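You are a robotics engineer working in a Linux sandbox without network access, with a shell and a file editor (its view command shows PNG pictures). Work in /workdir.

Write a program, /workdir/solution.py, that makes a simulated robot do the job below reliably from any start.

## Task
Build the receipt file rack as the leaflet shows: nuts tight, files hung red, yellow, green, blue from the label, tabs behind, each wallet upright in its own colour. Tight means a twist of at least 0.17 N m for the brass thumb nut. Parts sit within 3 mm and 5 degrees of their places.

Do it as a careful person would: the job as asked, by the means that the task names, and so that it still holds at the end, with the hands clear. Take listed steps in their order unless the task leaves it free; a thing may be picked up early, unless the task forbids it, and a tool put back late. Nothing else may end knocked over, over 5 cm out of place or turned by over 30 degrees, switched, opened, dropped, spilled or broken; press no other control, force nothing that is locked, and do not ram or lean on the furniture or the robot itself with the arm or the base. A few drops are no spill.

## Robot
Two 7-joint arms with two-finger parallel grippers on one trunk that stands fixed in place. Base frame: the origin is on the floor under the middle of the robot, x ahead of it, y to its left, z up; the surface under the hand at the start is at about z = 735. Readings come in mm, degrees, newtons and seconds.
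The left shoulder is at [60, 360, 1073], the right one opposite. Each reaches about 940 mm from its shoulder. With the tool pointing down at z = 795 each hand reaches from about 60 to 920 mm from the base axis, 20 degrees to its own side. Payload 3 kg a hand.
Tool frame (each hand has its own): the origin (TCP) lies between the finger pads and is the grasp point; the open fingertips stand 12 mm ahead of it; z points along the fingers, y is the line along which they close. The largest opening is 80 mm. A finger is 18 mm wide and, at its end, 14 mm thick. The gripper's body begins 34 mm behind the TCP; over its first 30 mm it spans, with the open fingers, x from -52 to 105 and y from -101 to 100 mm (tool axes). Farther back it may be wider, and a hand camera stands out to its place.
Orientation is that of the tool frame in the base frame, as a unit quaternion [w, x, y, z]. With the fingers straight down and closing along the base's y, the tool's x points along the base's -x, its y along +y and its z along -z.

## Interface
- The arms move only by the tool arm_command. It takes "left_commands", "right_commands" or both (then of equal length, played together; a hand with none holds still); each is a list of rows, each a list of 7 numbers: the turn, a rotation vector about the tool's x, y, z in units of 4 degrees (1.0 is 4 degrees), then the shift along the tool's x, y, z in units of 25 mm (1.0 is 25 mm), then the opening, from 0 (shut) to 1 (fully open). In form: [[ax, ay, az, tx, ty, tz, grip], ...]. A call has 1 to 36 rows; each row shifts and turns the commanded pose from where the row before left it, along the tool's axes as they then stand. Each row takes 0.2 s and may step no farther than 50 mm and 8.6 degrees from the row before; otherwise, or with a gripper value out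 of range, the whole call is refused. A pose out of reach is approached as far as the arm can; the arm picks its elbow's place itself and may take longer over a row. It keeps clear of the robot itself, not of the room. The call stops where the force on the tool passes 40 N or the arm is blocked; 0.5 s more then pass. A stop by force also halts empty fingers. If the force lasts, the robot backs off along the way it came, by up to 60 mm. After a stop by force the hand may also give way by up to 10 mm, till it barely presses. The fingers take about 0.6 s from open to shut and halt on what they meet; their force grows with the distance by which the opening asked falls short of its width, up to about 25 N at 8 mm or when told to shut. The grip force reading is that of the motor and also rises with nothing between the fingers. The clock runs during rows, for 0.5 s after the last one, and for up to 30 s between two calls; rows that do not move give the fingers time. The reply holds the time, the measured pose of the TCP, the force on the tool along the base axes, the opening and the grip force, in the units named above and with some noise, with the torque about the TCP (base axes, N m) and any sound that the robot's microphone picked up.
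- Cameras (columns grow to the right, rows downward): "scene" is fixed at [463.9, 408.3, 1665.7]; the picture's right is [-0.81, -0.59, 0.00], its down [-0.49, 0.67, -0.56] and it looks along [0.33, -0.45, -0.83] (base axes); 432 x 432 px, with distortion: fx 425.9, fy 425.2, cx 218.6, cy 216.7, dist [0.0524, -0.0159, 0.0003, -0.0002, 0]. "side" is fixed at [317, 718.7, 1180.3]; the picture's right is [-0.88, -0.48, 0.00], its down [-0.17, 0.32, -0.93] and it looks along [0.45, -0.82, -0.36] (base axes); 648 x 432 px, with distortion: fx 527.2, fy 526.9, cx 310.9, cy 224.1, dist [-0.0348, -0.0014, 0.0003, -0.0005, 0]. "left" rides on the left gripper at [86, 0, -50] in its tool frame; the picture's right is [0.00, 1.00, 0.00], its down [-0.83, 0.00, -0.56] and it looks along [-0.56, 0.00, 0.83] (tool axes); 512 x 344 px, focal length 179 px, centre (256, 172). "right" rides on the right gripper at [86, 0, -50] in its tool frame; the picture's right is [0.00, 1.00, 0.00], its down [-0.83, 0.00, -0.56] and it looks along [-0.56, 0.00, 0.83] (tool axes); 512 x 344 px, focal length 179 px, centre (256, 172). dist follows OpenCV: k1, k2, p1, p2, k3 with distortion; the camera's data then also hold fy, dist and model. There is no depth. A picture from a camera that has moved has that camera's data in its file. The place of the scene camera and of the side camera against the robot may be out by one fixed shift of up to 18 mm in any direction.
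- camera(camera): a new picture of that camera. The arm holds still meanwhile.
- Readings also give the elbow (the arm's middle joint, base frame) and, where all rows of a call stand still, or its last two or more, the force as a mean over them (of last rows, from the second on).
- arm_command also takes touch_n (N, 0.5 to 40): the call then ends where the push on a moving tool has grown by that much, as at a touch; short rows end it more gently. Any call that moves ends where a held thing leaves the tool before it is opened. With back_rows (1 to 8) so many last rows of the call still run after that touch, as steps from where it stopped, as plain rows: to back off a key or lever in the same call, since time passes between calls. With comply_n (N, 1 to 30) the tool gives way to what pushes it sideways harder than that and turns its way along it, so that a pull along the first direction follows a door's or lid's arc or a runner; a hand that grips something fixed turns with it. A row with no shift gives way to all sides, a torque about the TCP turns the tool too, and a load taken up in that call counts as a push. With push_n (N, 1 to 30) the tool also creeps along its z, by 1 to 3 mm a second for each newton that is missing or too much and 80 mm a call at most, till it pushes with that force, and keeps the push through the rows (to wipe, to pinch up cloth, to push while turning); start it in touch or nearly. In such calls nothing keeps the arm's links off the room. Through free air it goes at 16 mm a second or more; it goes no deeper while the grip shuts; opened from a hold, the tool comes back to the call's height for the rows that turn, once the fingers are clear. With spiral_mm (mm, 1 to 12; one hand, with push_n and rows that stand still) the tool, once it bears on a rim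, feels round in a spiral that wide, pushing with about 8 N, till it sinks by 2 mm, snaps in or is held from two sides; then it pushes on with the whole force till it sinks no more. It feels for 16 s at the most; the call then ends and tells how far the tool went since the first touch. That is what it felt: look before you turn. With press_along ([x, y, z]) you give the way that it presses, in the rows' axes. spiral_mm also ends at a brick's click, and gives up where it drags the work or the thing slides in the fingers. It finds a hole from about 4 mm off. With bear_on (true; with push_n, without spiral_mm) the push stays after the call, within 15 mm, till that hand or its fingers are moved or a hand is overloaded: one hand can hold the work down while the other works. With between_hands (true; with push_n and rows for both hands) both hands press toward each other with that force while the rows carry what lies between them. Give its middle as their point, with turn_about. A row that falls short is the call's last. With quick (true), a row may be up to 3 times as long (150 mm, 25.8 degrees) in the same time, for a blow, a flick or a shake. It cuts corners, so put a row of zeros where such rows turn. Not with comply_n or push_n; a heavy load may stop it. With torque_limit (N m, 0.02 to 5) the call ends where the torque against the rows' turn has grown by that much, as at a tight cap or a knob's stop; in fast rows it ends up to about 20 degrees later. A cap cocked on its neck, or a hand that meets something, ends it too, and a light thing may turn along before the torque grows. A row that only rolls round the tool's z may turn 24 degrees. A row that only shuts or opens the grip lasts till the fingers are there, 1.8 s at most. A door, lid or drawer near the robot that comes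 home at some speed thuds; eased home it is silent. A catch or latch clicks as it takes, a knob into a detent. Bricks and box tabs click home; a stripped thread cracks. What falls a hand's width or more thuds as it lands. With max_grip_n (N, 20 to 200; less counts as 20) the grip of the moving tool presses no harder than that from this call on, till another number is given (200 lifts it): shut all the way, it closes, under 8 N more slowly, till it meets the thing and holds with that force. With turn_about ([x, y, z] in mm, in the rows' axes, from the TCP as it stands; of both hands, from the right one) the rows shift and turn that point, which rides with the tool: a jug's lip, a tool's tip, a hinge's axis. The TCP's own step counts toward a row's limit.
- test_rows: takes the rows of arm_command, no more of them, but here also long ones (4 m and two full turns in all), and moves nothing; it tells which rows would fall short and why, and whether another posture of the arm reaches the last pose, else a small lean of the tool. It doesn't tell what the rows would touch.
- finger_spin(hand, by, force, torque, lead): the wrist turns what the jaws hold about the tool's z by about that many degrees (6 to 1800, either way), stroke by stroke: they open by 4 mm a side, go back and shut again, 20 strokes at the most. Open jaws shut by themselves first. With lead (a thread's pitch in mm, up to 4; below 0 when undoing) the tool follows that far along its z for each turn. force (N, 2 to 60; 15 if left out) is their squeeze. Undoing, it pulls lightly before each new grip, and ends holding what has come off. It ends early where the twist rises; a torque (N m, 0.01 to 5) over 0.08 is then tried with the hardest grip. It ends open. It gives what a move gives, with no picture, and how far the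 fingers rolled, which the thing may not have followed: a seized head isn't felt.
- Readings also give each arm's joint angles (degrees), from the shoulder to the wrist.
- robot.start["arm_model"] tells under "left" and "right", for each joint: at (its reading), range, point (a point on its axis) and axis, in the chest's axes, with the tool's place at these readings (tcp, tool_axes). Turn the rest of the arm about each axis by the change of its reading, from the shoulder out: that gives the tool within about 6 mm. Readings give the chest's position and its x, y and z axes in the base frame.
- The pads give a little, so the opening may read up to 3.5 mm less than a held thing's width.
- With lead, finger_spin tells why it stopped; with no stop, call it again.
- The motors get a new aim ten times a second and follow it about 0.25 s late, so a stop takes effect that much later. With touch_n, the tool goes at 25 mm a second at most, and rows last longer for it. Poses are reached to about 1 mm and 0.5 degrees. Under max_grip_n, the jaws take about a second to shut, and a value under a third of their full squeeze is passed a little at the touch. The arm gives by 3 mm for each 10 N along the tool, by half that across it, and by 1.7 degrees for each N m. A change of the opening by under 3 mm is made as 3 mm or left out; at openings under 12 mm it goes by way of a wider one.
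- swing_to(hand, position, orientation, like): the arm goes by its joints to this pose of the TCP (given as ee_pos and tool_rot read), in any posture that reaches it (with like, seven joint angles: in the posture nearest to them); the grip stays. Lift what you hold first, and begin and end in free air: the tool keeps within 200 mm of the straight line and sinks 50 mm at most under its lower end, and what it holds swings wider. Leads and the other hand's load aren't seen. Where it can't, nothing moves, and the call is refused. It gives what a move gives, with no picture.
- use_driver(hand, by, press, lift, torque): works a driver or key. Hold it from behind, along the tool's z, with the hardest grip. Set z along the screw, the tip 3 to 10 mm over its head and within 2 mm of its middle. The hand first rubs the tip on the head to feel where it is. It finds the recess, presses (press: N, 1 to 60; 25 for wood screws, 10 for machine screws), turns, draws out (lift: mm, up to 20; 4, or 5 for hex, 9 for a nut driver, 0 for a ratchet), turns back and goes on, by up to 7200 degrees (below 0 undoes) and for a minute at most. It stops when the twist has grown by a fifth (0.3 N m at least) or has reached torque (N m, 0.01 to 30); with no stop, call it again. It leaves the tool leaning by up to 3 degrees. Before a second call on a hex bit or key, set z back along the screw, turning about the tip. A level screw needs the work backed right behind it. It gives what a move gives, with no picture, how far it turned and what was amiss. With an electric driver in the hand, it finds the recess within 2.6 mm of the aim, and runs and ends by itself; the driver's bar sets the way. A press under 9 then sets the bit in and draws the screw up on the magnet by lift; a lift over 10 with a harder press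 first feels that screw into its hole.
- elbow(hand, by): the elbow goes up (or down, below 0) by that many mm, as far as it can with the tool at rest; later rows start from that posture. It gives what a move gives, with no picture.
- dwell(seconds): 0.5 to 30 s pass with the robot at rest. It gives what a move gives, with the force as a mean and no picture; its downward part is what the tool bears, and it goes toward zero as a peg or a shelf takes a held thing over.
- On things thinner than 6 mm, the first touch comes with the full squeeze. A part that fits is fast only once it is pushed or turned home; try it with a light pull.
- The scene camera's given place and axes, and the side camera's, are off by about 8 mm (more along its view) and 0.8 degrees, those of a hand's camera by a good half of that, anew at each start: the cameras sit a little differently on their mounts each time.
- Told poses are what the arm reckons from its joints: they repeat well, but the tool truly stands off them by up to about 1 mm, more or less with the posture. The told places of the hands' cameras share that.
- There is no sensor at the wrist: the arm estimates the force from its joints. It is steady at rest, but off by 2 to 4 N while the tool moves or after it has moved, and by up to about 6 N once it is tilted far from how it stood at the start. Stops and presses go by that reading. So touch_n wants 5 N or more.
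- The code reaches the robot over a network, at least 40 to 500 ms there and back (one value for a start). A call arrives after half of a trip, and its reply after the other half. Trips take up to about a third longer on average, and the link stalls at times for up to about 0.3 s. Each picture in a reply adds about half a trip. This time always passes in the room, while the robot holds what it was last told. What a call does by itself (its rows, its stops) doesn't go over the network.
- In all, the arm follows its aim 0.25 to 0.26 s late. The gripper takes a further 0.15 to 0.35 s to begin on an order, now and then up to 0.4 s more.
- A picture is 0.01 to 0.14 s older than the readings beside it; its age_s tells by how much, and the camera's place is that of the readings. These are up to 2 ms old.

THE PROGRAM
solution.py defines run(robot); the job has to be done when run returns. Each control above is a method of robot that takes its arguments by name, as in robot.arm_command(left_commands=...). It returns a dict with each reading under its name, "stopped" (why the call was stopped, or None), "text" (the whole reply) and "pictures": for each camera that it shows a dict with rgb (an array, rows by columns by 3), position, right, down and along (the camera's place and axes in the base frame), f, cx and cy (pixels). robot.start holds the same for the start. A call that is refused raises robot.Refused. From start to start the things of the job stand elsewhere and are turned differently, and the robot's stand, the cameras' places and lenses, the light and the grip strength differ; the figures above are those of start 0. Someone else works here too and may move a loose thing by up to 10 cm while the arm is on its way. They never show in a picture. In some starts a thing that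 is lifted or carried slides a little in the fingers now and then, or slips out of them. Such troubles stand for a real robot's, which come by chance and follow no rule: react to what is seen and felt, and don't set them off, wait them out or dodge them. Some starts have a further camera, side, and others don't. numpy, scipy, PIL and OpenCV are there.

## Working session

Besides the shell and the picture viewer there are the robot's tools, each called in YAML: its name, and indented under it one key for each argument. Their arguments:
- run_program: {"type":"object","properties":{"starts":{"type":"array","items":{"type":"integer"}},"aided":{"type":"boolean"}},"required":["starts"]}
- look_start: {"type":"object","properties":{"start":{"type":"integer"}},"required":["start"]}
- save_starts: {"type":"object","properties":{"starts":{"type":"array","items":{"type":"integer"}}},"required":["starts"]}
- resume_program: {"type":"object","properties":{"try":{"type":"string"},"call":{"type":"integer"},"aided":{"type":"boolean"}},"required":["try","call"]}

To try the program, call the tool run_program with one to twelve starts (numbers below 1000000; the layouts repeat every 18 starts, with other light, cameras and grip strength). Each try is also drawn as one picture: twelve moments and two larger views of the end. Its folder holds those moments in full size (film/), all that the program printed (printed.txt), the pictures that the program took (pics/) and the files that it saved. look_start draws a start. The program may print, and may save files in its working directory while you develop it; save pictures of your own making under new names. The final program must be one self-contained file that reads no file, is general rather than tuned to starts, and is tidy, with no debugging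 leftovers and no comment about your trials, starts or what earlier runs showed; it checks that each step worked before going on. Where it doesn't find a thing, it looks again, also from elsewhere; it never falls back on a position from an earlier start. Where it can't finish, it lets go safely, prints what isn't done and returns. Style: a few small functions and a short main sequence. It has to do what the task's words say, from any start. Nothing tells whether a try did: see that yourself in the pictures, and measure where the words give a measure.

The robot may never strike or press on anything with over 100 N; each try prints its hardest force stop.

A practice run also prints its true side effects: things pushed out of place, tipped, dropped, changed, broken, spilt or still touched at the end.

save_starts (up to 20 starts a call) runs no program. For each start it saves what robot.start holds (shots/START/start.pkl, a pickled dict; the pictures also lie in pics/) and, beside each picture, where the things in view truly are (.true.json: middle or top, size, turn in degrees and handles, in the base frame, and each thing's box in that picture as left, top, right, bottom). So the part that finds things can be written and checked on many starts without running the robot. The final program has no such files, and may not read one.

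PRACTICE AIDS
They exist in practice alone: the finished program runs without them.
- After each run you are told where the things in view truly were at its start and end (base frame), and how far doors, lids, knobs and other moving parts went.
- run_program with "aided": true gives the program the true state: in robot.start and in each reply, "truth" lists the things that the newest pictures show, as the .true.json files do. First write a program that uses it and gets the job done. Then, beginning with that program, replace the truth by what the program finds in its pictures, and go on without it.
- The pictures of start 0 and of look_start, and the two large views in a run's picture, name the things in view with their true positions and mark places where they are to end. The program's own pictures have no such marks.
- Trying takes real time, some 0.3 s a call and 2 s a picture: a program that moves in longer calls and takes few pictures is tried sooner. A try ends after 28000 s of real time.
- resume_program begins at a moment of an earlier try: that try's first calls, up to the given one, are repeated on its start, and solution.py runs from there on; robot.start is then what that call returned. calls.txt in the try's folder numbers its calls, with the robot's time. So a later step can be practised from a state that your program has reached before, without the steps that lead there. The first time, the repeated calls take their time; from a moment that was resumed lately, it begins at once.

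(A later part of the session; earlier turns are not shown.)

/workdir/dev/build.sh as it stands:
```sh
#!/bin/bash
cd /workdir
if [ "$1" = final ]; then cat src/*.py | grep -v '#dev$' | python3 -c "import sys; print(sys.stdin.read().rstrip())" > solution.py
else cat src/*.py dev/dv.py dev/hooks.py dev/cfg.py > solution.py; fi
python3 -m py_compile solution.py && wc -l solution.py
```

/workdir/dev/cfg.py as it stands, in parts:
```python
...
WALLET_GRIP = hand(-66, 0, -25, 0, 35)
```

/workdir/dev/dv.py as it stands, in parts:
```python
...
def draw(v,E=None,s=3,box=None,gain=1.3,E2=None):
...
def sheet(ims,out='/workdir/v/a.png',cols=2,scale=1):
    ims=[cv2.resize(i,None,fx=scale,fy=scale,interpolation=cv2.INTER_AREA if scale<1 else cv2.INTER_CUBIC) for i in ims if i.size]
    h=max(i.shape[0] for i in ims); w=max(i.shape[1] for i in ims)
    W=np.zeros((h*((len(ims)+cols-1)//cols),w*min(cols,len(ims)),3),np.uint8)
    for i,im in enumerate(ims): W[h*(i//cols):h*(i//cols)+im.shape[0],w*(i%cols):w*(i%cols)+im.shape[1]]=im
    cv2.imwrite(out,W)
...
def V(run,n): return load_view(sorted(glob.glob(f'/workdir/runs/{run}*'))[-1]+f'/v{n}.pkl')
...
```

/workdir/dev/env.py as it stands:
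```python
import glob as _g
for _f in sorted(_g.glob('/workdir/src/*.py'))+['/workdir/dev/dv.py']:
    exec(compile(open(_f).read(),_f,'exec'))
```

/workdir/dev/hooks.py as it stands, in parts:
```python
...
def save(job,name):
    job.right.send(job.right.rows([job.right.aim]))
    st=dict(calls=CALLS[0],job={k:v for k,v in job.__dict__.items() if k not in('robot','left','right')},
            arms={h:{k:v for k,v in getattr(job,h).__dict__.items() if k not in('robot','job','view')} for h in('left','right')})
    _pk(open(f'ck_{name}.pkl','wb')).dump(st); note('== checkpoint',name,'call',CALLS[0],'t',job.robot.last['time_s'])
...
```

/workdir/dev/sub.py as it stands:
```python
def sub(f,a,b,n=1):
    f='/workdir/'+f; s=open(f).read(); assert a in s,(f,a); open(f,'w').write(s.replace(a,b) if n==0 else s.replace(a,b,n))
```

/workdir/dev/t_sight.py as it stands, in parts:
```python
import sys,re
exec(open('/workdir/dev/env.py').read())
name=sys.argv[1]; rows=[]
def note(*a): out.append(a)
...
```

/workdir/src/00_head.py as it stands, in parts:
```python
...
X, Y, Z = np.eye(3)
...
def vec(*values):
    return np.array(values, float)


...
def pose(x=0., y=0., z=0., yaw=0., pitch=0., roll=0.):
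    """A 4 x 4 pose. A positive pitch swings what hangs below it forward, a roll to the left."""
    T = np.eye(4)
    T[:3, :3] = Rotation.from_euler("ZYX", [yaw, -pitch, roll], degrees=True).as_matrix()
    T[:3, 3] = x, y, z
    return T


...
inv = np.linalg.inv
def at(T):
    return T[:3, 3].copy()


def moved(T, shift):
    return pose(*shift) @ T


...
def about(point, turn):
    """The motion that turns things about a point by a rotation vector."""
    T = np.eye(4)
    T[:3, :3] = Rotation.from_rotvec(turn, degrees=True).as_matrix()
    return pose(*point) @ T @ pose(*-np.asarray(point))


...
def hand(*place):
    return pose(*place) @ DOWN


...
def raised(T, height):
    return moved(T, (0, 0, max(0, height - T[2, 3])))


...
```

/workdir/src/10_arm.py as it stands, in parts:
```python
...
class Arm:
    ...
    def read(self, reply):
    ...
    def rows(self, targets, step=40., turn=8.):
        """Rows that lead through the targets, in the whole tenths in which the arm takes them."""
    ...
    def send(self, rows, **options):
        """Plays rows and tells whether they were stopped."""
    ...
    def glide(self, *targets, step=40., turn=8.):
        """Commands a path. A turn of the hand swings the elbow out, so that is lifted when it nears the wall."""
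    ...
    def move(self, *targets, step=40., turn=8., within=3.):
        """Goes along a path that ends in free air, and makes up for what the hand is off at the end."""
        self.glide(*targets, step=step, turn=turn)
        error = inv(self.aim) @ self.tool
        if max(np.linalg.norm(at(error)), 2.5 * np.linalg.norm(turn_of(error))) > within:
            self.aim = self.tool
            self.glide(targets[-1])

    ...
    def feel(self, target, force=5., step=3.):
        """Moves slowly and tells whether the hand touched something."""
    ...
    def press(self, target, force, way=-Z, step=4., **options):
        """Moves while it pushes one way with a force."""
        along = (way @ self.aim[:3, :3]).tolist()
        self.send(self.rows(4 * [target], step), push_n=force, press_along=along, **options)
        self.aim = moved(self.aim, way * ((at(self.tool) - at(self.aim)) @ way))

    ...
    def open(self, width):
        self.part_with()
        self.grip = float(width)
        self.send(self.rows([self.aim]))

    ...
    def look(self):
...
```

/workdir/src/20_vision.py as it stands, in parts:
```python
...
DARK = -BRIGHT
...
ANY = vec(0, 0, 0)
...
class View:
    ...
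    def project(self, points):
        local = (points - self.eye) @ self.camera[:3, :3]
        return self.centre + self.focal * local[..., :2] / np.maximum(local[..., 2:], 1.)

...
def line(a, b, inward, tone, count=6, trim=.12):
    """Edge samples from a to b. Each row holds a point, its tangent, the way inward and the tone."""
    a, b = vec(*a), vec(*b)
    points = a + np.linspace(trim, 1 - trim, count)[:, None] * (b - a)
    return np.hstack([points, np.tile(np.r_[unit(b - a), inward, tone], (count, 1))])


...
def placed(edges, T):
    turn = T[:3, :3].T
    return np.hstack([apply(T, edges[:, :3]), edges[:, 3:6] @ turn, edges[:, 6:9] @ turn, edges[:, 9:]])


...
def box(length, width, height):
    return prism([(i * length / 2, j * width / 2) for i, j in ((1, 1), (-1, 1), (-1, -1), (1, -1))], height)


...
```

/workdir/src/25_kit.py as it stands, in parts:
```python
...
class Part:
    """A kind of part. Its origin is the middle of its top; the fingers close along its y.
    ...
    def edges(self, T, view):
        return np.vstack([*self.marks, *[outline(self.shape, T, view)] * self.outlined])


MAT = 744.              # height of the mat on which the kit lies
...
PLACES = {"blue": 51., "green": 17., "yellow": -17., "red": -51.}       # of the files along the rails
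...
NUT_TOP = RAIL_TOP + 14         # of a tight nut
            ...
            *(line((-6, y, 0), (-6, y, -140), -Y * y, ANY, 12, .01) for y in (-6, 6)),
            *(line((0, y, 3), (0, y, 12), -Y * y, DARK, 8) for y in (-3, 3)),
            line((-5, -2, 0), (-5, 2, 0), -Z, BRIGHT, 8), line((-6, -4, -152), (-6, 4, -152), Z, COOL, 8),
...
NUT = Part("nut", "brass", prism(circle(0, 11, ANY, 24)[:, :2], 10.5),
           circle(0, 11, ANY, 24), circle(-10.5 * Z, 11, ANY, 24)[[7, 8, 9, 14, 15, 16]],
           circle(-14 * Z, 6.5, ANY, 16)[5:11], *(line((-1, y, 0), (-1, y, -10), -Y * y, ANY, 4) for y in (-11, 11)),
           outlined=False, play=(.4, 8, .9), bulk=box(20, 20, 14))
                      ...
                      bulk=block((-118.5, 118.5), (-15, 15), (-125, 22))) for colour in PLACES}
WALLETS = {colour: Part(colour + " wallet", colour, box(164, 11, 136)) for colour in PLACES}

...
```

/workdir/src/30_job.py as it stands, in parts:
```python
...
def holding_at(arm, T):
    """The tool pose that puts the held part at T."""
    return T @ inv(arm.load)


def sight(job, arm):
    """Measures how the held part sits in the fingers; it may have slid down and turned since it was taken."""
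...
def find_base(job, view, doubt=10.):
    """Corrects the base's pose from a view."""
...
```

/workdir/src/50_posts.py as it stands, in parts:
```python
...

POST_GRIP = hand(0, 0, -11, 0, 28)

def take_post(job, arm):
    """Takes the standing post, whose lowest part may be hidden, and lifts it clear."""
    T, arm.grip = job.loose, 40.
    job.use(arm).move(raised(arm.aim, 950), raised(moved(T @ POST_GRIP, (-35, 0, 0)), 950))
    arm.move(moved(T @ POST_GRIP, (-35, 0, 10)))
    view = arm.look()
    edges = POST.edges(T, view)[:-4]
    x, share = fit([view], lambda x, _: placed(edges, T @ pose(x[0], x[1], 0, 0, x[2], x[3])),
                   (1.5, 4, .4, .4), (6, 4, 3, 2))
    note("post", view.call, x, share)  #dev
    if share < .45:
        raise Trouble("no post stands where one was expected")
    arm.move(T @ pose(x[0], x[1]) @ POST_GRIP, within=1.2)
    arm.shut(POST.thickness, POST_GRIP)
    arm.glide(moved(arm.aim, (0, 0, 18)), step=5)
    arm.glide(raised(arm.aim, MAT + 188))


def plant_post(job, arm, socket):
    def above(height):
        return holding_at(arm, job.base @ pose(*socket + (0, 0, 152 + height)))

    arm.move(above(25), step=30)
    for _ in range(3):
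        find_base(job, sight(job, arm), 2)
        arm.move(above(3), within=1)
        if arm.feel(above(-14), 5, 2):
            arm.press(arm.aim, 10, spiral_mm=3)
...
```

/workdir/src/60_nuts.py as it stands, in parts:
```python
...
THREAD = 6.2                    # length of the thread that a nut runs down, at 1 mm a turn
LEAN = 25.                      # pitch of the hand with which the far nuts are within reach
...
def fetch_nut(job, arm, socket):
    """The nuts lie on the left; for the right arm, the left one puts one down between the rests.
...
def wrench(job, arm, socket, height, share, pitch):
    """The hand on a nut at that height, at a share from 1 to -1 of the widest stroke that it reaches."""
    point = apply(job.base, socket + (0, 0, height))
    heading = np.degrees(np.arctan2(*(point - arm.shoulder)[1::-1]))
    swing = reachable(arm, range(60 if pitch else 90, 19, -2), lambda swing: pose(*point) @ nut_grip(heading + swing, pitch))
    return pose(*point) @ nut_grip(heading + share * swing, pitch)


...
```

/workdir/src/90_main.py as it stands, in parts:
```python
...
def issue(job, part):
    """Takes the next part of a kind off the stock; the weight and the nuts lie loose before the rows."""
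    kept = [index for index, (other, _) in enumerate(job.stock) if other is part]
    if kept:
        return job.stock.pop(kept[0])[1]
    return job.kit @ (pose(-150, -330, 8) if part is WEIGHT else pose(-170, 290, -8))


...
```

```bash
cd /workdir && python3 - <<'E'
import sys; sys.path.insert(0,'dev')
from sub import sub
sub('src/50_posts.py','POST.edges(T, view)[:-4]','POST.edges(T, view)[:-8]')
sub('src/50_posts.py','POST_GRIP = hand(0, 0, -11, 0, 28)','POST_GRIP = hand(0, 0, -18, 0, 28)')
sub('src/50_posts.py','raised(arm.aim, MAT + 188)','raised(arm.aim, MAT + 181)')
sub('src/50_posts.py','''    def above(height):
        return holding_at(arm, job.base @ pose(*socket + (0, 0, 152 + height)))

    arm.move(above(25), step=30)
    for _ in range(3):
        find_base(job, sight(job, arm), 2)
        arm.move(above(3), within=1)
''','''    def above(height, inward=0.):
        return holding_at(arm, job.base @ pose(*socket + (0, -inward * np.sign(socket[1]), 152 + height)))

    for _ in range(3):
        arm.move(above(25, 15), step=30)
        find_base(job, sight(job, arm), 2)
        arm.move(above(8), above(3), within=1)
''')
sub('src/25_kit.py','''-Y * y, DARK, 8) for y in (-3, 3)),''','''-Y * y, DARK, 4) for y in (-2.8, 2.8)),''')
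E
cat > /tmp/a.py <<'E'
exec(open('/workdir/dev/env.py').read())
ims=[]
for run,n,c in (('042_start56',895,'red'),('042_start46',766,'green')):
    v=V(run,n); P=WALLETS[c]
    class A: pass
    arm=A(); arm.look=lambda:v; arm.part=P; arm.tool=v.tool; arm.load=inv(WALLET_GRIP)
    T0=arm.tool@arm.load
    sight(arm,arm); v.blocks=[]
    T=arm.tool@arm.load
    im=draw(v,placed(P.edges(T,v),T),s=4,box=22,E2=placed(P.edges(T0,v),T0)); ims.append(im)
sheet(ims,cols=4)
E
python3 /tmp/a.py; grep -h "sight .* wallet\|sight .* file" runs/042*/log.txt | cut -d' ' -f3-
```

```text
sight red wallet 895 [ 0.93 -0.    6.17  0.03  3.52  0.14] 0.77
sight green wallet 766 [ 3.14 -0.85 -2.56  0.01 -1.35  0.5 ] 0.82
blue file 610 [-1.72  0.76  0.37  0.07  0.11 -0.42] 0.74
green file 643 [-1.55  1.15 -0.05  0.18  0.03 -0.54] 0.75
yellow file 676 [-0.83 -1.3  -2.17 -0.06  1.01 -1.87] 0.72
red file 709 [-2.73  0.84  0.68  0.08 -0.74 -1.64] 0.77
blue wallet 738 [ 0.34 -0.91  0.24  0.02  0.04  0.17] 0.81
green wallet 766 [ 3.14 -0.85 -2.56  0.01 -1.35  0.49] 0.82
yellow wallet 795 [ 0.5  -0.75 -0.17  0.01  0.21  0.28] 0.76
red wallet 826 [ 0.26 -0.76 -0.65  0.01  0.12 -0.02] 0.81
blue file 585 [-1.68  0.04 -0.36 -0.25 -0.35  0.64] 0.79
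green file 618 [-1.22  0.48 -0.27  0.12 -0.2   0.72] 0.83
yellow file 652 [-0.44  0.66  0.19  0.19 -0.53  0.7 ] 0.88
red file 687 [ 1.08  1.13 -1.49 -0.63  0.4   0.68] 0.74
blue wallet 715 [ 2.45 -0.3  -0.01 -0.01 -0.39  0.14] 0.86
green wallet 743 [-0.02 -0.18  0.09  0.    0.07  0.7 ] 0.92
yellow wallet 772 [ 1.85  0.25 -1.97 -0.01 -0.87 -0.3 ] 0.82
red wallet 802 [ 0.49  0.19  0.07 -0.01  0.1   0.14] 0.76
blue file 682 [-0.88  0.77  0.19  0.08 -0.34 -0.03] 0.91
green file 715 [-1.43  0.83 -0.08  0.15  0.31 -0.15] 0.85
yellow file 749 [ 0.11 -1.35 -0.21 -0.39 -0.52  0.71] 0.8
red file 786 [-1.31  1.87  0.62  0.31  0.15 -0.2 ] 0.84
blue wallet 814 [ 0.39  0.1   0.45 -0.01  0.08  0.22] 0.9
green wallet 841 [-0.25 -0.01 -0.78 -0.   -0.28  0.12] 0.86
yellow wallet 867 [ 0.38  0.11  0.65 -0.01  0.44 -0.23] 0.76
red wallet 895 [ 0.93 -0.    6.17  0.03  3.52  0.14] 0.77
red wallet 932 [ 0.36 -0.1   0.56 -0.01 -0.21  0.22] 0.83
blue file 632 [-2.34  0.39 -1.19 -0.06  0.12 -0.1 ] 0.84
green file 666 [ 1.46  1.   -0.34  0.4   0.02  0.07] 0.78
yellow file 701 [-0.29 -1.82 -3.98 -0.23 -0.32  1.  ] 0.86
red file 735 [-1.79  0.85 -0.22 -0.16 -0.11 -0.01] 0.86
blue wallet 762 [-1.74 -0.62  4.23 -0.01  3.02  0.37] 0.9
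green wallet 790 [ 0.02 -0.52 -0.05  0.01 -0.09  0.05] 0.76
yellow wallet 817 [ 0.16 -0.34  0.3   0.    0.13  0.13] 0.86
```

View /workdir/v/a.png

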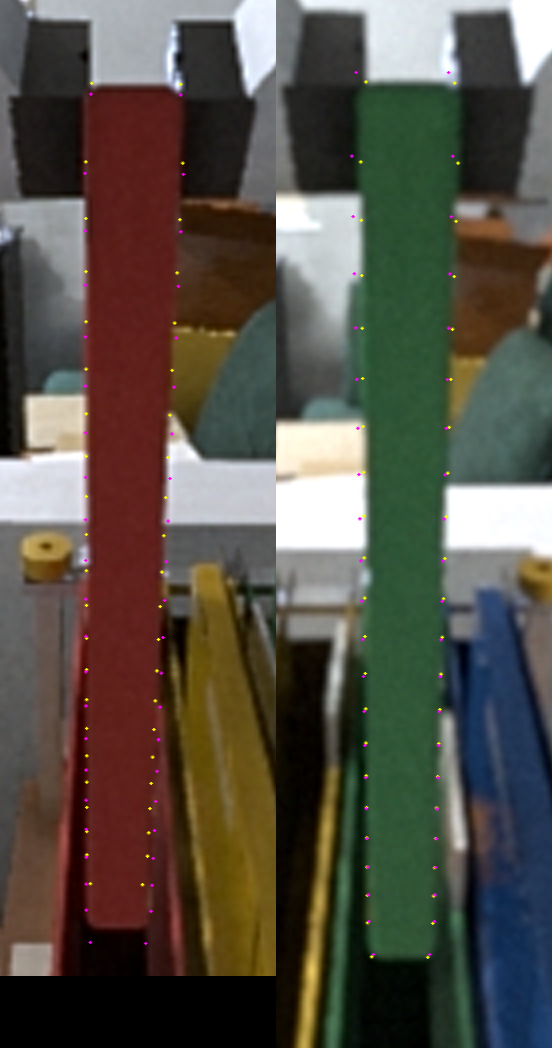

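```bash
cd /workdir && python3 - <<'E'
import sys; sys.path.insert(0,'dev')
from sub import sub
sub('src/25_kit.py','''WALLETS = {colour: Part(colour + " wallet", colour, box(164, 11, 136)) for colour in PLACES}''',
'''WALLETS = {colour: Part(colour + " wallet", colour, box(164, 11, 136), line((-82, -4, 0), (-82, 4, 0), -Z, ANY, 8),
                        line((-82, -4, -136), (-82, 4, -136), Z, ANY, 12), play=(4, 20, 16)) for colour in PLACES}''')
E
python3 dev/t_sight.py wallet 035 036 037 042
cat > dev/cfg.py <<'E'
RESUME='042_start62/ck_10'; FIRST='-'; VERBOSE=True
def experiment(job):
    job.part=NUT; job.origin=job.loose=issue(job,NUT); arm=job.left; socket=FAR_LEFT
    fetch_nut(job,arm,socket)
    def hold(height, share): return wrench(job, arm, socket, NUT_TOP + THREAD + height, share, LEAN)
    arm.move(hold(35, 0), hold(14, 0))
    find_base(job, sight(job, arm), 2)
    save(job,'a')
    arm.move(hold(5, .8), within=1)
    arm.feel(hold(-4, .8), 5, 2)
    arm.look()
    for s in (.4,0,-.5,-1): arm.glide(hold(-.5,s),turn=8.5); arm.look()
    arm.open(26); arm.look(); arm.open(32); arm.look()
E
dev/build.sh dev
```

```text
/035_start3 767 yellow wallet new [-0.5 -0.4 -6.7  0.  -5.  -0. ] 0.8 old [-0.4 -0.4 -6.7  0.1 -4.8  0. ] 0.84 z true nan
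/036_start1 766 green wallet new [-0.2  0.  -4.4 -0.  -3.9  0. ] 0.83 old [-0.4  0.  -3.7  0.  -3.7  0. ] 0.84 z true nan
/036_start1 840 red wallet new [ 0.4  0.5 -4.3 -0.  -3.3  0.2] 0.84 old [ 0.8  0.4 -4.4 -0.  -3.1  0.2] 0.82 z true nan
037_start30 757 blue wallet new [-3.  -0.4  3.3  0.   2.6 -0.4] 0.77 old [ 1.2 -0.7  1.8  0.1  0.9 -0.1] 0.68 z true nan
042_start46 766 green wallet new [ 0.1 -0.6 -1.   0.  -0.1  0.4] 0.79 old [ 3.1 -0.8 -2.6  0.  -1.4  0.5] 0.82 z true nan
042_start53 715 blue wallet new [ 0.5 -0.1  0.9  0.   0.2  0. ] 0.87 old [ 2.4 -0.3 -0.  -0.  -0.4  0.1] 0.86 z true nan
042_start53 772 yellow wallet new [ 0.6  0.3  0.4 -0.   0.5 -0.3] 0.86 old [ 1.8  0.2 -2.  -0.  -0.9 -0.3] 0.82 z true nan
042_start56 895 red wallet new [ 0.9  0.2  1.5  0.   0.3 -0. ] 0.83 old [ 0.9 -0.   6.2  0.   3.5  0.1] 0.77 z true nan
042_start58 762 blue wallet new [ 0.2 -0.5  0.2  0.   0.1  0.3] 0.9 old [-1.7 -0.6  4.2 -0.   3.   0.4] 0.9 z true nan
33 median [ 0.11 -0.18 -0.26  0.01 -0.13  0.07  0.87   nan   nan] mad [0.27 0.55 1.01 0.02 0.43 0.15 0.05  nan  nan]
1730 solution.py/workdir/dev/t_sight.py:25: RuntimeWarning: All-NaN slice encountered
  rows=np.array(rows); print(len(rows),'median',np.nanmedian(rows,0),'mad',np.nanmedian(np.abs(rows-np.nanmedian(rows,0)),0)*1.5)
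```

resume_program:
  try: "042_start62"
  call: 281
  aided: true

```text
start 62: the program ran to its end; ended at 479 s after 41 calls; force stops 0; side effects: none; picture: runs/044_start62/film.png
truly, at the start (base frame, mm): granite weight middle [623.0, -286.0, 759.0], turned -12.0 degrees; square post middle [720.0, -118.0, 826.0], turned -90.0 degrees; square post middle [775.0, -118.0, 826.0], turned -90.0 degrees; square post middle [830.0, -118.0, 826.0], turned -90.0 degrees; square post middle [885.0, -118.0, 826.0], turned -90.0 degrees; file rail middle [610.0, 64.0, 755.0], turned -90.0 degrees; file rail middle [657.0, 64.0, 755.0], turned -90.0 degrees; red receipt file middle [795.0, 337.0, 817.0], turned 0.0 degrees; red paper wallet middle [810.0, -233.0, 812.0], turned 0.0 degrees; yellow receipt file middle [795.0, 469.0, 817.0], turned 0.0 degrees; yellow paper wallet middle [810.0, -337.0, 812.0], turned 0.0 degrees; green receipt file middle [795.0, 271.0, 817.0], turned 0.0 degrees; green paper wallet middle [810.0, -181.0, 812.0], turned 0.0 degrees; blue receipt file middle [795.0, 403.0, 817.0], turned 0.0 degrees; blue paper wallet middle [810.0, -285.0, 812.0], turned 0.0 degrees; brass thumb nut middle [630.0, 429.0, 751.0], turned -90.0 degrees
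truly, at the end (base frame, mm): granite weight middle [803.0, 64.0, 765.0], turned 90.0 degrees; square post middle [854.0, 169.0, 832.0], turned -93.0 degrees; square post middle [690.0, 169.0, 832.0], turned -90.0 degrees; square post middle [690.0, -43.0, 832.0], turned -90.0 degrees; square post middle [854.0, -43.0, 832.0], turned -90.0 degrees; file rail middle [772.0, -42.0, 905.0], turned 180.0 degrees; file rail middle [773.0, 168.0, 905.0], turned 0.0 degrees; red receipt file middle [795.0, 337.0, 817.0], turned 0.0 degrees; red paper wallet middle [810.0, -233.0, 812.0], turned 0.0 degrees; yellow receipt file middle [795.0, 469.0, 817.0], turned 0.0 degrees; yellow paper wallet middle [810.0, -337.0, 812.0], turned 0.0 degrees; green receipt file middle [795.0, 271.0, 817.0], turned 0.0 degrees; green paper wallet middle [810.0, -181.0, 812.0], turned 0.0 degrees; blue receipt file middle [795.0, 403.0, 817.0], turned 0.0 degrees; blue paper wallet middle [810.0, -285.0, 812.0], turned 0.0 degrees; brass thumb nut middle [630.0, 429.0, 751.0], turned -90.0 degrees
```

```bash
cd /workdir; awk '/checkpoint a/{f=1} f' runs/044*/log.txt | cut -c1-170; ls runs/044*/v*.pkl
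```

```text
[298] == checkpoint a call 298 t 453.1
[299]   l 7  at [853.5  169.8  935.98] err [-0.07  0.54  0.27] [0.5 0.  0.1] f [ 0.8  0.8 -1.9] t [0.11 0.07 0.03] w 21.1 
[300]   l 1  at [853.4  168.7  935.28] err [-0.12 -0.51 -0.43] [-0.5  0.1 -0.1] f [ 0.1  0.8 -1.3] t [ 0.11 -0.13  0.15] w 21.1 
[301]   l 5 touch_n=5 at [853.5  168.9  930.88] err [-0.01 -0.3   4.11] [-0.4  0.  -0.1] f [ 0.7  0.6 -0.4] t [ 0.24 -0.09  0.06] w 21.1 row 5 (left hand): TOUCH; the com
[302]   l 1  at [853.5  168.9  930.88] err [-0.02 -0.32 -0.  ] [-0.4 -0.  -0.1] f [ 0.7  0.6 -0.4] t [ 0.21 -0.09  0.05] w 21.1 
[304]   l 3  at [853.5  168.6  930.88] err [-0.   -0.61  0.67] [-0.1 -0.  -0.2] f [ 0.9  0.2 -0.3] t [ 0.43 -0.04  0.09] w 21.1 
[305]   l 1  at [853.5  169.   930.88] err [-0.   -0.21  0.67] [-0.3 -0.1 -0.1] f [ 0.7  0.9 -0.5] t [0.59 0.05 0.  ] w 21.1 
[307]   l 3  at [853.4  169.7  930.98] err [-0.1   0.49  0.77] [-0.3  0.  -0.3] f [1.3 1.5 0.3] t [ 0.39 -0.18 -0.03] w 21.1 
[308]   l 1  at [853.5  169.8  930.98] err [-0.    0.59  0.77] [-0.4  0.  -0.1] f [ 1.1  1.6 -0.3] t [ 0.39 -0.17 -0.03] w 21.1 
[310]   l 4  at [853.7  169.6  930.88] err [0.2  0.39 0.67] [-0.6 -0.1  0.1] f [ 0.9  0.6 -0.9] t [ 0.36 -0.22  0.05] w 21.1 
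[311]   l 1  at [853.7  169.5  930.88] err [0.2  0.29 0.67] [-0.6 -0.1  0.1] f [ 1.3  0.2 -1. ] t [ 0.21 -0.08 -0.02] w 21.1 
[313]   l 4  at [853.4  169.8  930.78] err [-0.1   0.59  0.57] [-0.4  0.  -0.2] f [ 0.3  0.8 -1.4] t [ 0.24 -0.26  0.04] w 21.1 
[314]   l 1  at [853.4  169.7  930.78] err [-0.1   0.49  0.57] [-0.4  0.1 -0. ] f [ 0.3  0.9 -1.2] t [ 0.24 -0.25  0.04] w 21.1 
[316]   l 1  at [853.4  169.6  930.78] err [-0.1   0.39  0.57] [-0.4  0.1 -0. ] f [-0.1  0.3 -1.2] t [ 0.22 -0.18  0.02] w 26.2 
[317]   l 1  at [853.4  169.7  930.78] err [-0.1   0.49  0.57] [-0.4  0.1 -0. ] f [-0.1  0.3 -1.2] t [ 0.23 -0.17  0.03] w 26.2 
[319]   l 1  at [853.4  169.6  930.78] err [-0.1   0.39  0.57] [-0.4  0.1 -0. ] f [-0.2  0.3 -1.2] t [ 0.21 -0.19  0.03] w 32.1 
[320]   l 1  at [853.4  169.6  930.78] err [-0.1   0.39  0.57] [-0.4  0.1 -0. ] f [-0.1  0.3 -1.2] t [ 0.21 -0.18  0.02] w 32.1 
[322]   r 1  at [ 480.15 -350.1  1039.67] err [-0.1  0.1  0. ] [0.  0.1 0. ] f [ 0.2 -0.2 -0.5] t [0.02 0.13 0.12] w 29.9 
[322] == checkpoint end call 322 t 478.8
runs/044_start62/v286.pkl
runs/044_start62/v289.pkl
runs/044_start62/v297.pkl
runs/044_start62/v303.pkl
runs/044_start62/v306.pkl
runs/044_start62/v309.pkl
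runs/044_start62/v312.pkl
runs/044_start62/v315.pkl
runs/044_start62/v318.pkl
runs/044_start62/v321.pkl
```

```bash
cd /workdir && cat > dev/zoom.py <<'E'
import sys
exec(open('/workdir/dev/env.py').read())
ims=[]
for n in sys.argv[2:]:
    r,n=n.split(':') if ':' in n else (sys.argv[1],n)
    v=V(r,int(n)); u=v.project(at(v.tool@pose(z=8))).astype(int)
    im=np.clip(v.rgb[u[1]-42:u[1]+28,u[0]-40:u[0]+40,::-1]*1.5,0,255).astype(np.uint8)[::-1,::-1]
    im=cv2.resize(im,None,fx=4,fy=4,interpolation=cv2.INTER_CUBIC); cv2.putText(im,n,(5,15),0,.5,(0,255,255),1); ims.append(im)
sheet(ims,cols=4)
E
python3 dev/zoom.py 044 297 303 306 309 312 315 318 321
```

```text
(no output)
```

View /workdir/v/a.png

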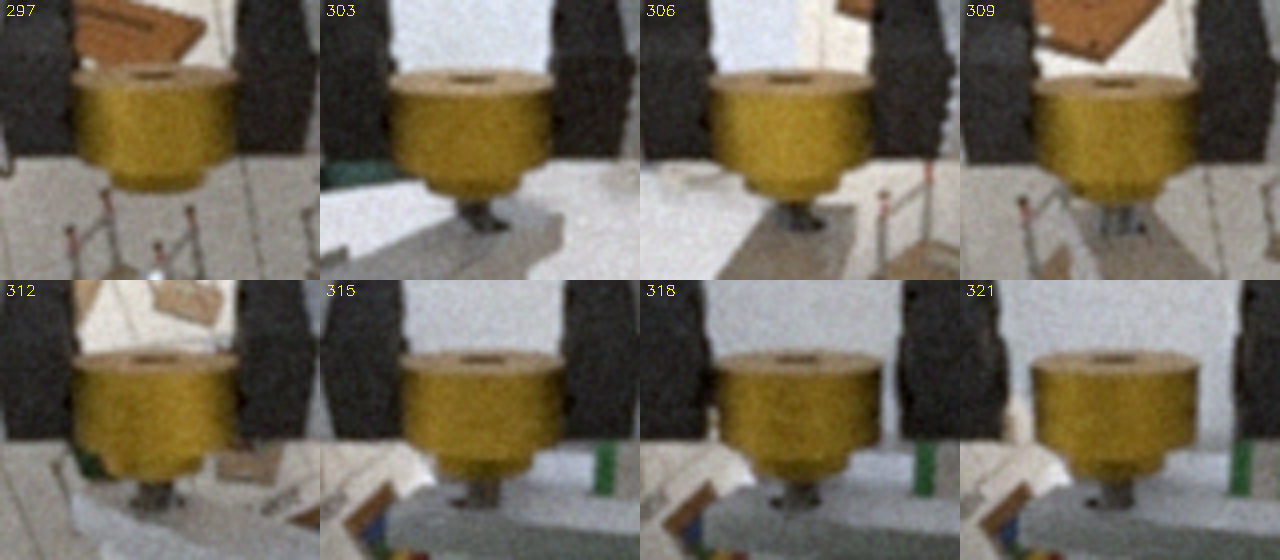

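```bash
cd /workdir && cat > dev/cfg.py <<'E'
RESUME='044_start62/ck_a'; FIRST='-'
def experiment(job):
    arm=job.left; socket=FAR_LEFT
    for method in ('plain','press','spiral'):
      for off in ((0,0,0),(1,0,0),(0,-1.2,0),(-1.6,0,0),(0,1.8,0),(2.2,0,0)):
        def hold(height, share): return moved(wrench(job, arm, socket, NUT_TOP + THREAD + height, share, LEAN),off)
        arm.move(hold(5, .8), within=1)
        arm.feel(hold(-4, .8), 5, 2); z0=arm.tool[2,3]
        if method=='spiral': arm.press(arm.aim,8,spiral_mm=2); off=np.r_[(at(arm.tool)-at(hold(0,.8))+off)[:2],0]
        z1=arm.tool[2,3]
        if method=='plain': arm.glide(hold(-.5,-1),turn=8.5)
        else:
            end=about(at(arm.aim),-108*Z)@arm.aim
            arm.send(arm.rows([end],turn=8.5),push_n=6,press_along=(-Z@arm.aim[:3,:3]).tolist())
        z2=arm.tool[2,3]
        arm.aim=hold(-.5,-1)
        arm.aim=arm.tool; arm.glide(moved(arm.aim,(0,0,5))); v=arm.look()
        note('TRIAL',method,vec(*off),vec(z0,z1,z2)-930,v.call,arm.force)
        arm.move(hold(0,-1)); arm.glide(hold(.3,1),turn=8.5); arm.glide(hold(8,1))
E
dev/build.sh dev
```

```text
1736 solution.py
```

resume_program:
  try: "044_start62"
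  call: 298
  aided: true

```text
start 62: the program ran to its end; ended at 853 s after 189 calls; force stops 0; side effects: fr nut1 is still touched; picture: runs/045_start62/film.png
truly, at the start (base frame, mm): granite weight middle [623.0, -286.0, 759.0], turned -12.0 degrees; square post middle [720.0, -118.0, 826.0], turned -90.0 degrees; square post middle [775.0, -118.0, 826.0], turned -90.0 degrees; square post middle [830.0, -118.0, 826.0], turned -90.0 degrees; square post middle [885.0, -118.0, 826.0], turned -90.0 degrees; file rail middle [610.0, 64.0, 755.0], turned -90.0 degrees; file rail middle [657.0, 64.0, 755.0], turned -90.0 degrees; red receipt file middle [795.0, 337.0, 817.0], turned 0.0 degrees; red paper wallet middle [810.0, -233.0, 812.0], turned 0.0 degrees; yellow receipt file middle [795.0, 469.0, 817.0], turned 0.0 degrees; yellow paper wallet middle [810.0, -337.0, 812.0], turned 0.0 degrees; green receipt file middle [795.0, 271.0, 817.0], turned 0.0 degrees; green paper wallet middle [810.0, -181.0, 812.0], turned 0.0 degrees; blue receipt file middle [795.0, 403.0, 817.0], turned 0.0 degrees; blue paper wallet middle [810.0, -285.0, 812.0], turned 0.0 degrees; brass thumb nut middle [630.0, 429.0, 751.0], turned -90.0 degrees
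truly, at the end (base frame, mm): granite weight middle [803.0, 64.0, 765.0], turned 90.0 degrees; square post middle [855.0, 170.0, 844.0], turned -88.0 degrees; square post middle [690.0, 170.0, 832.0], turned -90.0 degrees; square post middle [690.0, -43.0, 832.0], turned -90.0 degrees; square post middle [854.0, -43.0, 832.0], turned -90.0 degrees; file rail middle [772.0, -41.0, 905.0], turned 180.0 degrees; file rail middle [773.0, 170.0, 912.0], turned 1.0 degrees; red receipt file middle [795.0, 337.0, 817.0], turned 0.0 degrees; red paper wallet middle [810.0, -233.0, 812.0], turned 0.0 degrees; yellow receipt file middle [795.0, 469.0, 817.0], turned 0.0 degrees; yellow paper wallet middle [810.0, -337.0, 812.0], turned 0.0 degrees; green receipt file middle [795.0, 271.0, 817.0], turned 0.0 degrees; green paper wallet middle [810.0, -181.0, 812.0], turned 0.0 degrees; blue receipt file middle [795.0, 403.0, 817.0], turned 0.0 degrees; blue paper wallet middle [810.0, -285.0, 812.0], turned 0.0 degrees; brass thumb nut middle [630.0, 429.0, 751.0], turned -90.0 degrees
```

```bash
cd /workdir; grep "TRIAL\|TEXT\|FAILED" runs/045*/log.txt | cut -c1-170; sed -i 's/cols=4/cols=6/; s/fx=4,fy=4/fx=3,fy=3/' dev/zoom.py; python3 dev/zoom.py 045 $(grep TRIAL runs/045*/log.txt | sed 's/^\[\([0-9]*\)\].*/\1/')
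```

```text
[305] TRIAL plain [0. 0. 0.] [0.88 0.88 0.58] 305 [ 0.7  0.9 -2.9]
[315] TRIAL plain [1. 0. 0.] [1.08 1.08 0.68] 315 [ 0.1  1.6 -2.1]
[325] TRIAL plain [ 0.  -1.2  0. ] [0.98 0.98 0.98] 325 [ 0.8  0.1 -3. ]
[334] TRIAL plain [-1.6  0.   0. ] [1.28 1.28 0.88] 334 [ 0.7  0.3 -3. ]
[344] TRIAL plain [0.  1.8 0. ] [2.38 2.38 1.08] 344 [ 1.5  1.5 -2.1]
[354] TRIAL plain [2.2 0.  0. ] [2.28 2.28 1.18] 354 [ 0.5  0.4 -2.1]
[364] TRIAL press [0. 0. 0.] [1.48 1.48 0.98] 364 [ 1.7  0.5 -0.9]
[374] TRIAL press [1. 0. 0.] [1.38 1.38 0.98] 374 [ 1.3  0.8 -0.7]
[384] TRIAL press [ 0.  -1.2  0. ] [1.38 1.38 0.88] 384 [ 1.8  0.7 -0.9]
[394] TRIAL press [-1.6  0.   0. ] [1.38 1.38 0.98] 394 [ 2.3  1.3 -0.5]
[404] TRIAL press [0.  1.8 0. ] [1.28 1.28 0.88] 404 [ 1.9 -0.7  0.1]
[414] TRIAL press [2.2 0.  0. ] [1.48 1.48 0.98] 414 [ 1.1  0.7 -1.1]
[421]    TEXT the left tool went since the first touch: [1.5, 0.1, 0.0]
[425] TRIAL spiral [2.98 0.28 0.  ] [1.08 1.28 0.88] 425 [ 0.6 -0.2 -2.8]
[432]    TEXT the left tool went since the first touch: [-0.4, 1.4, -0.8]
[436] TRIAL spiral [0.38 0.98 0.  ] [ 1.18  0.18 -0.32] 436 [ 2.2  2.3 -0.4]
[443]    TEXT the left tool went since the first touch: [1.7, 1.1, 0.0]
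[447] TRIAL spiral [ 2.48 -0.82  0.  ] [1.28 1.28 1.18] 447 [0.8 1.2 0.7]
[454]    TEXT the left tool went since the first touch: [-1.0, 1.6, -0.6]
[458] TRIAL spiral [-2.32  1.48  0.  ] [-1.32 -1.92 -2.52] 458 [ 1.4  1.2 -1. ]
[466]    TEXT the left tool went since the first touch: [1.6, 1.2, -0.9]
[470] TRIAL spiral [1.88 2.98 0.  ] [-1.82 -2.82 -3.32] 470 [ 1.   0.9 -0.6]
[478]    TEXT the left tool went since the first touch: [-0.9, 1.2, -0.8]
[482] TRIAL spiral [1.38 1.58 0.  ] [-2.52 -3.42 -4.22] 482 [ 0.3  1.7 -2.5]
```

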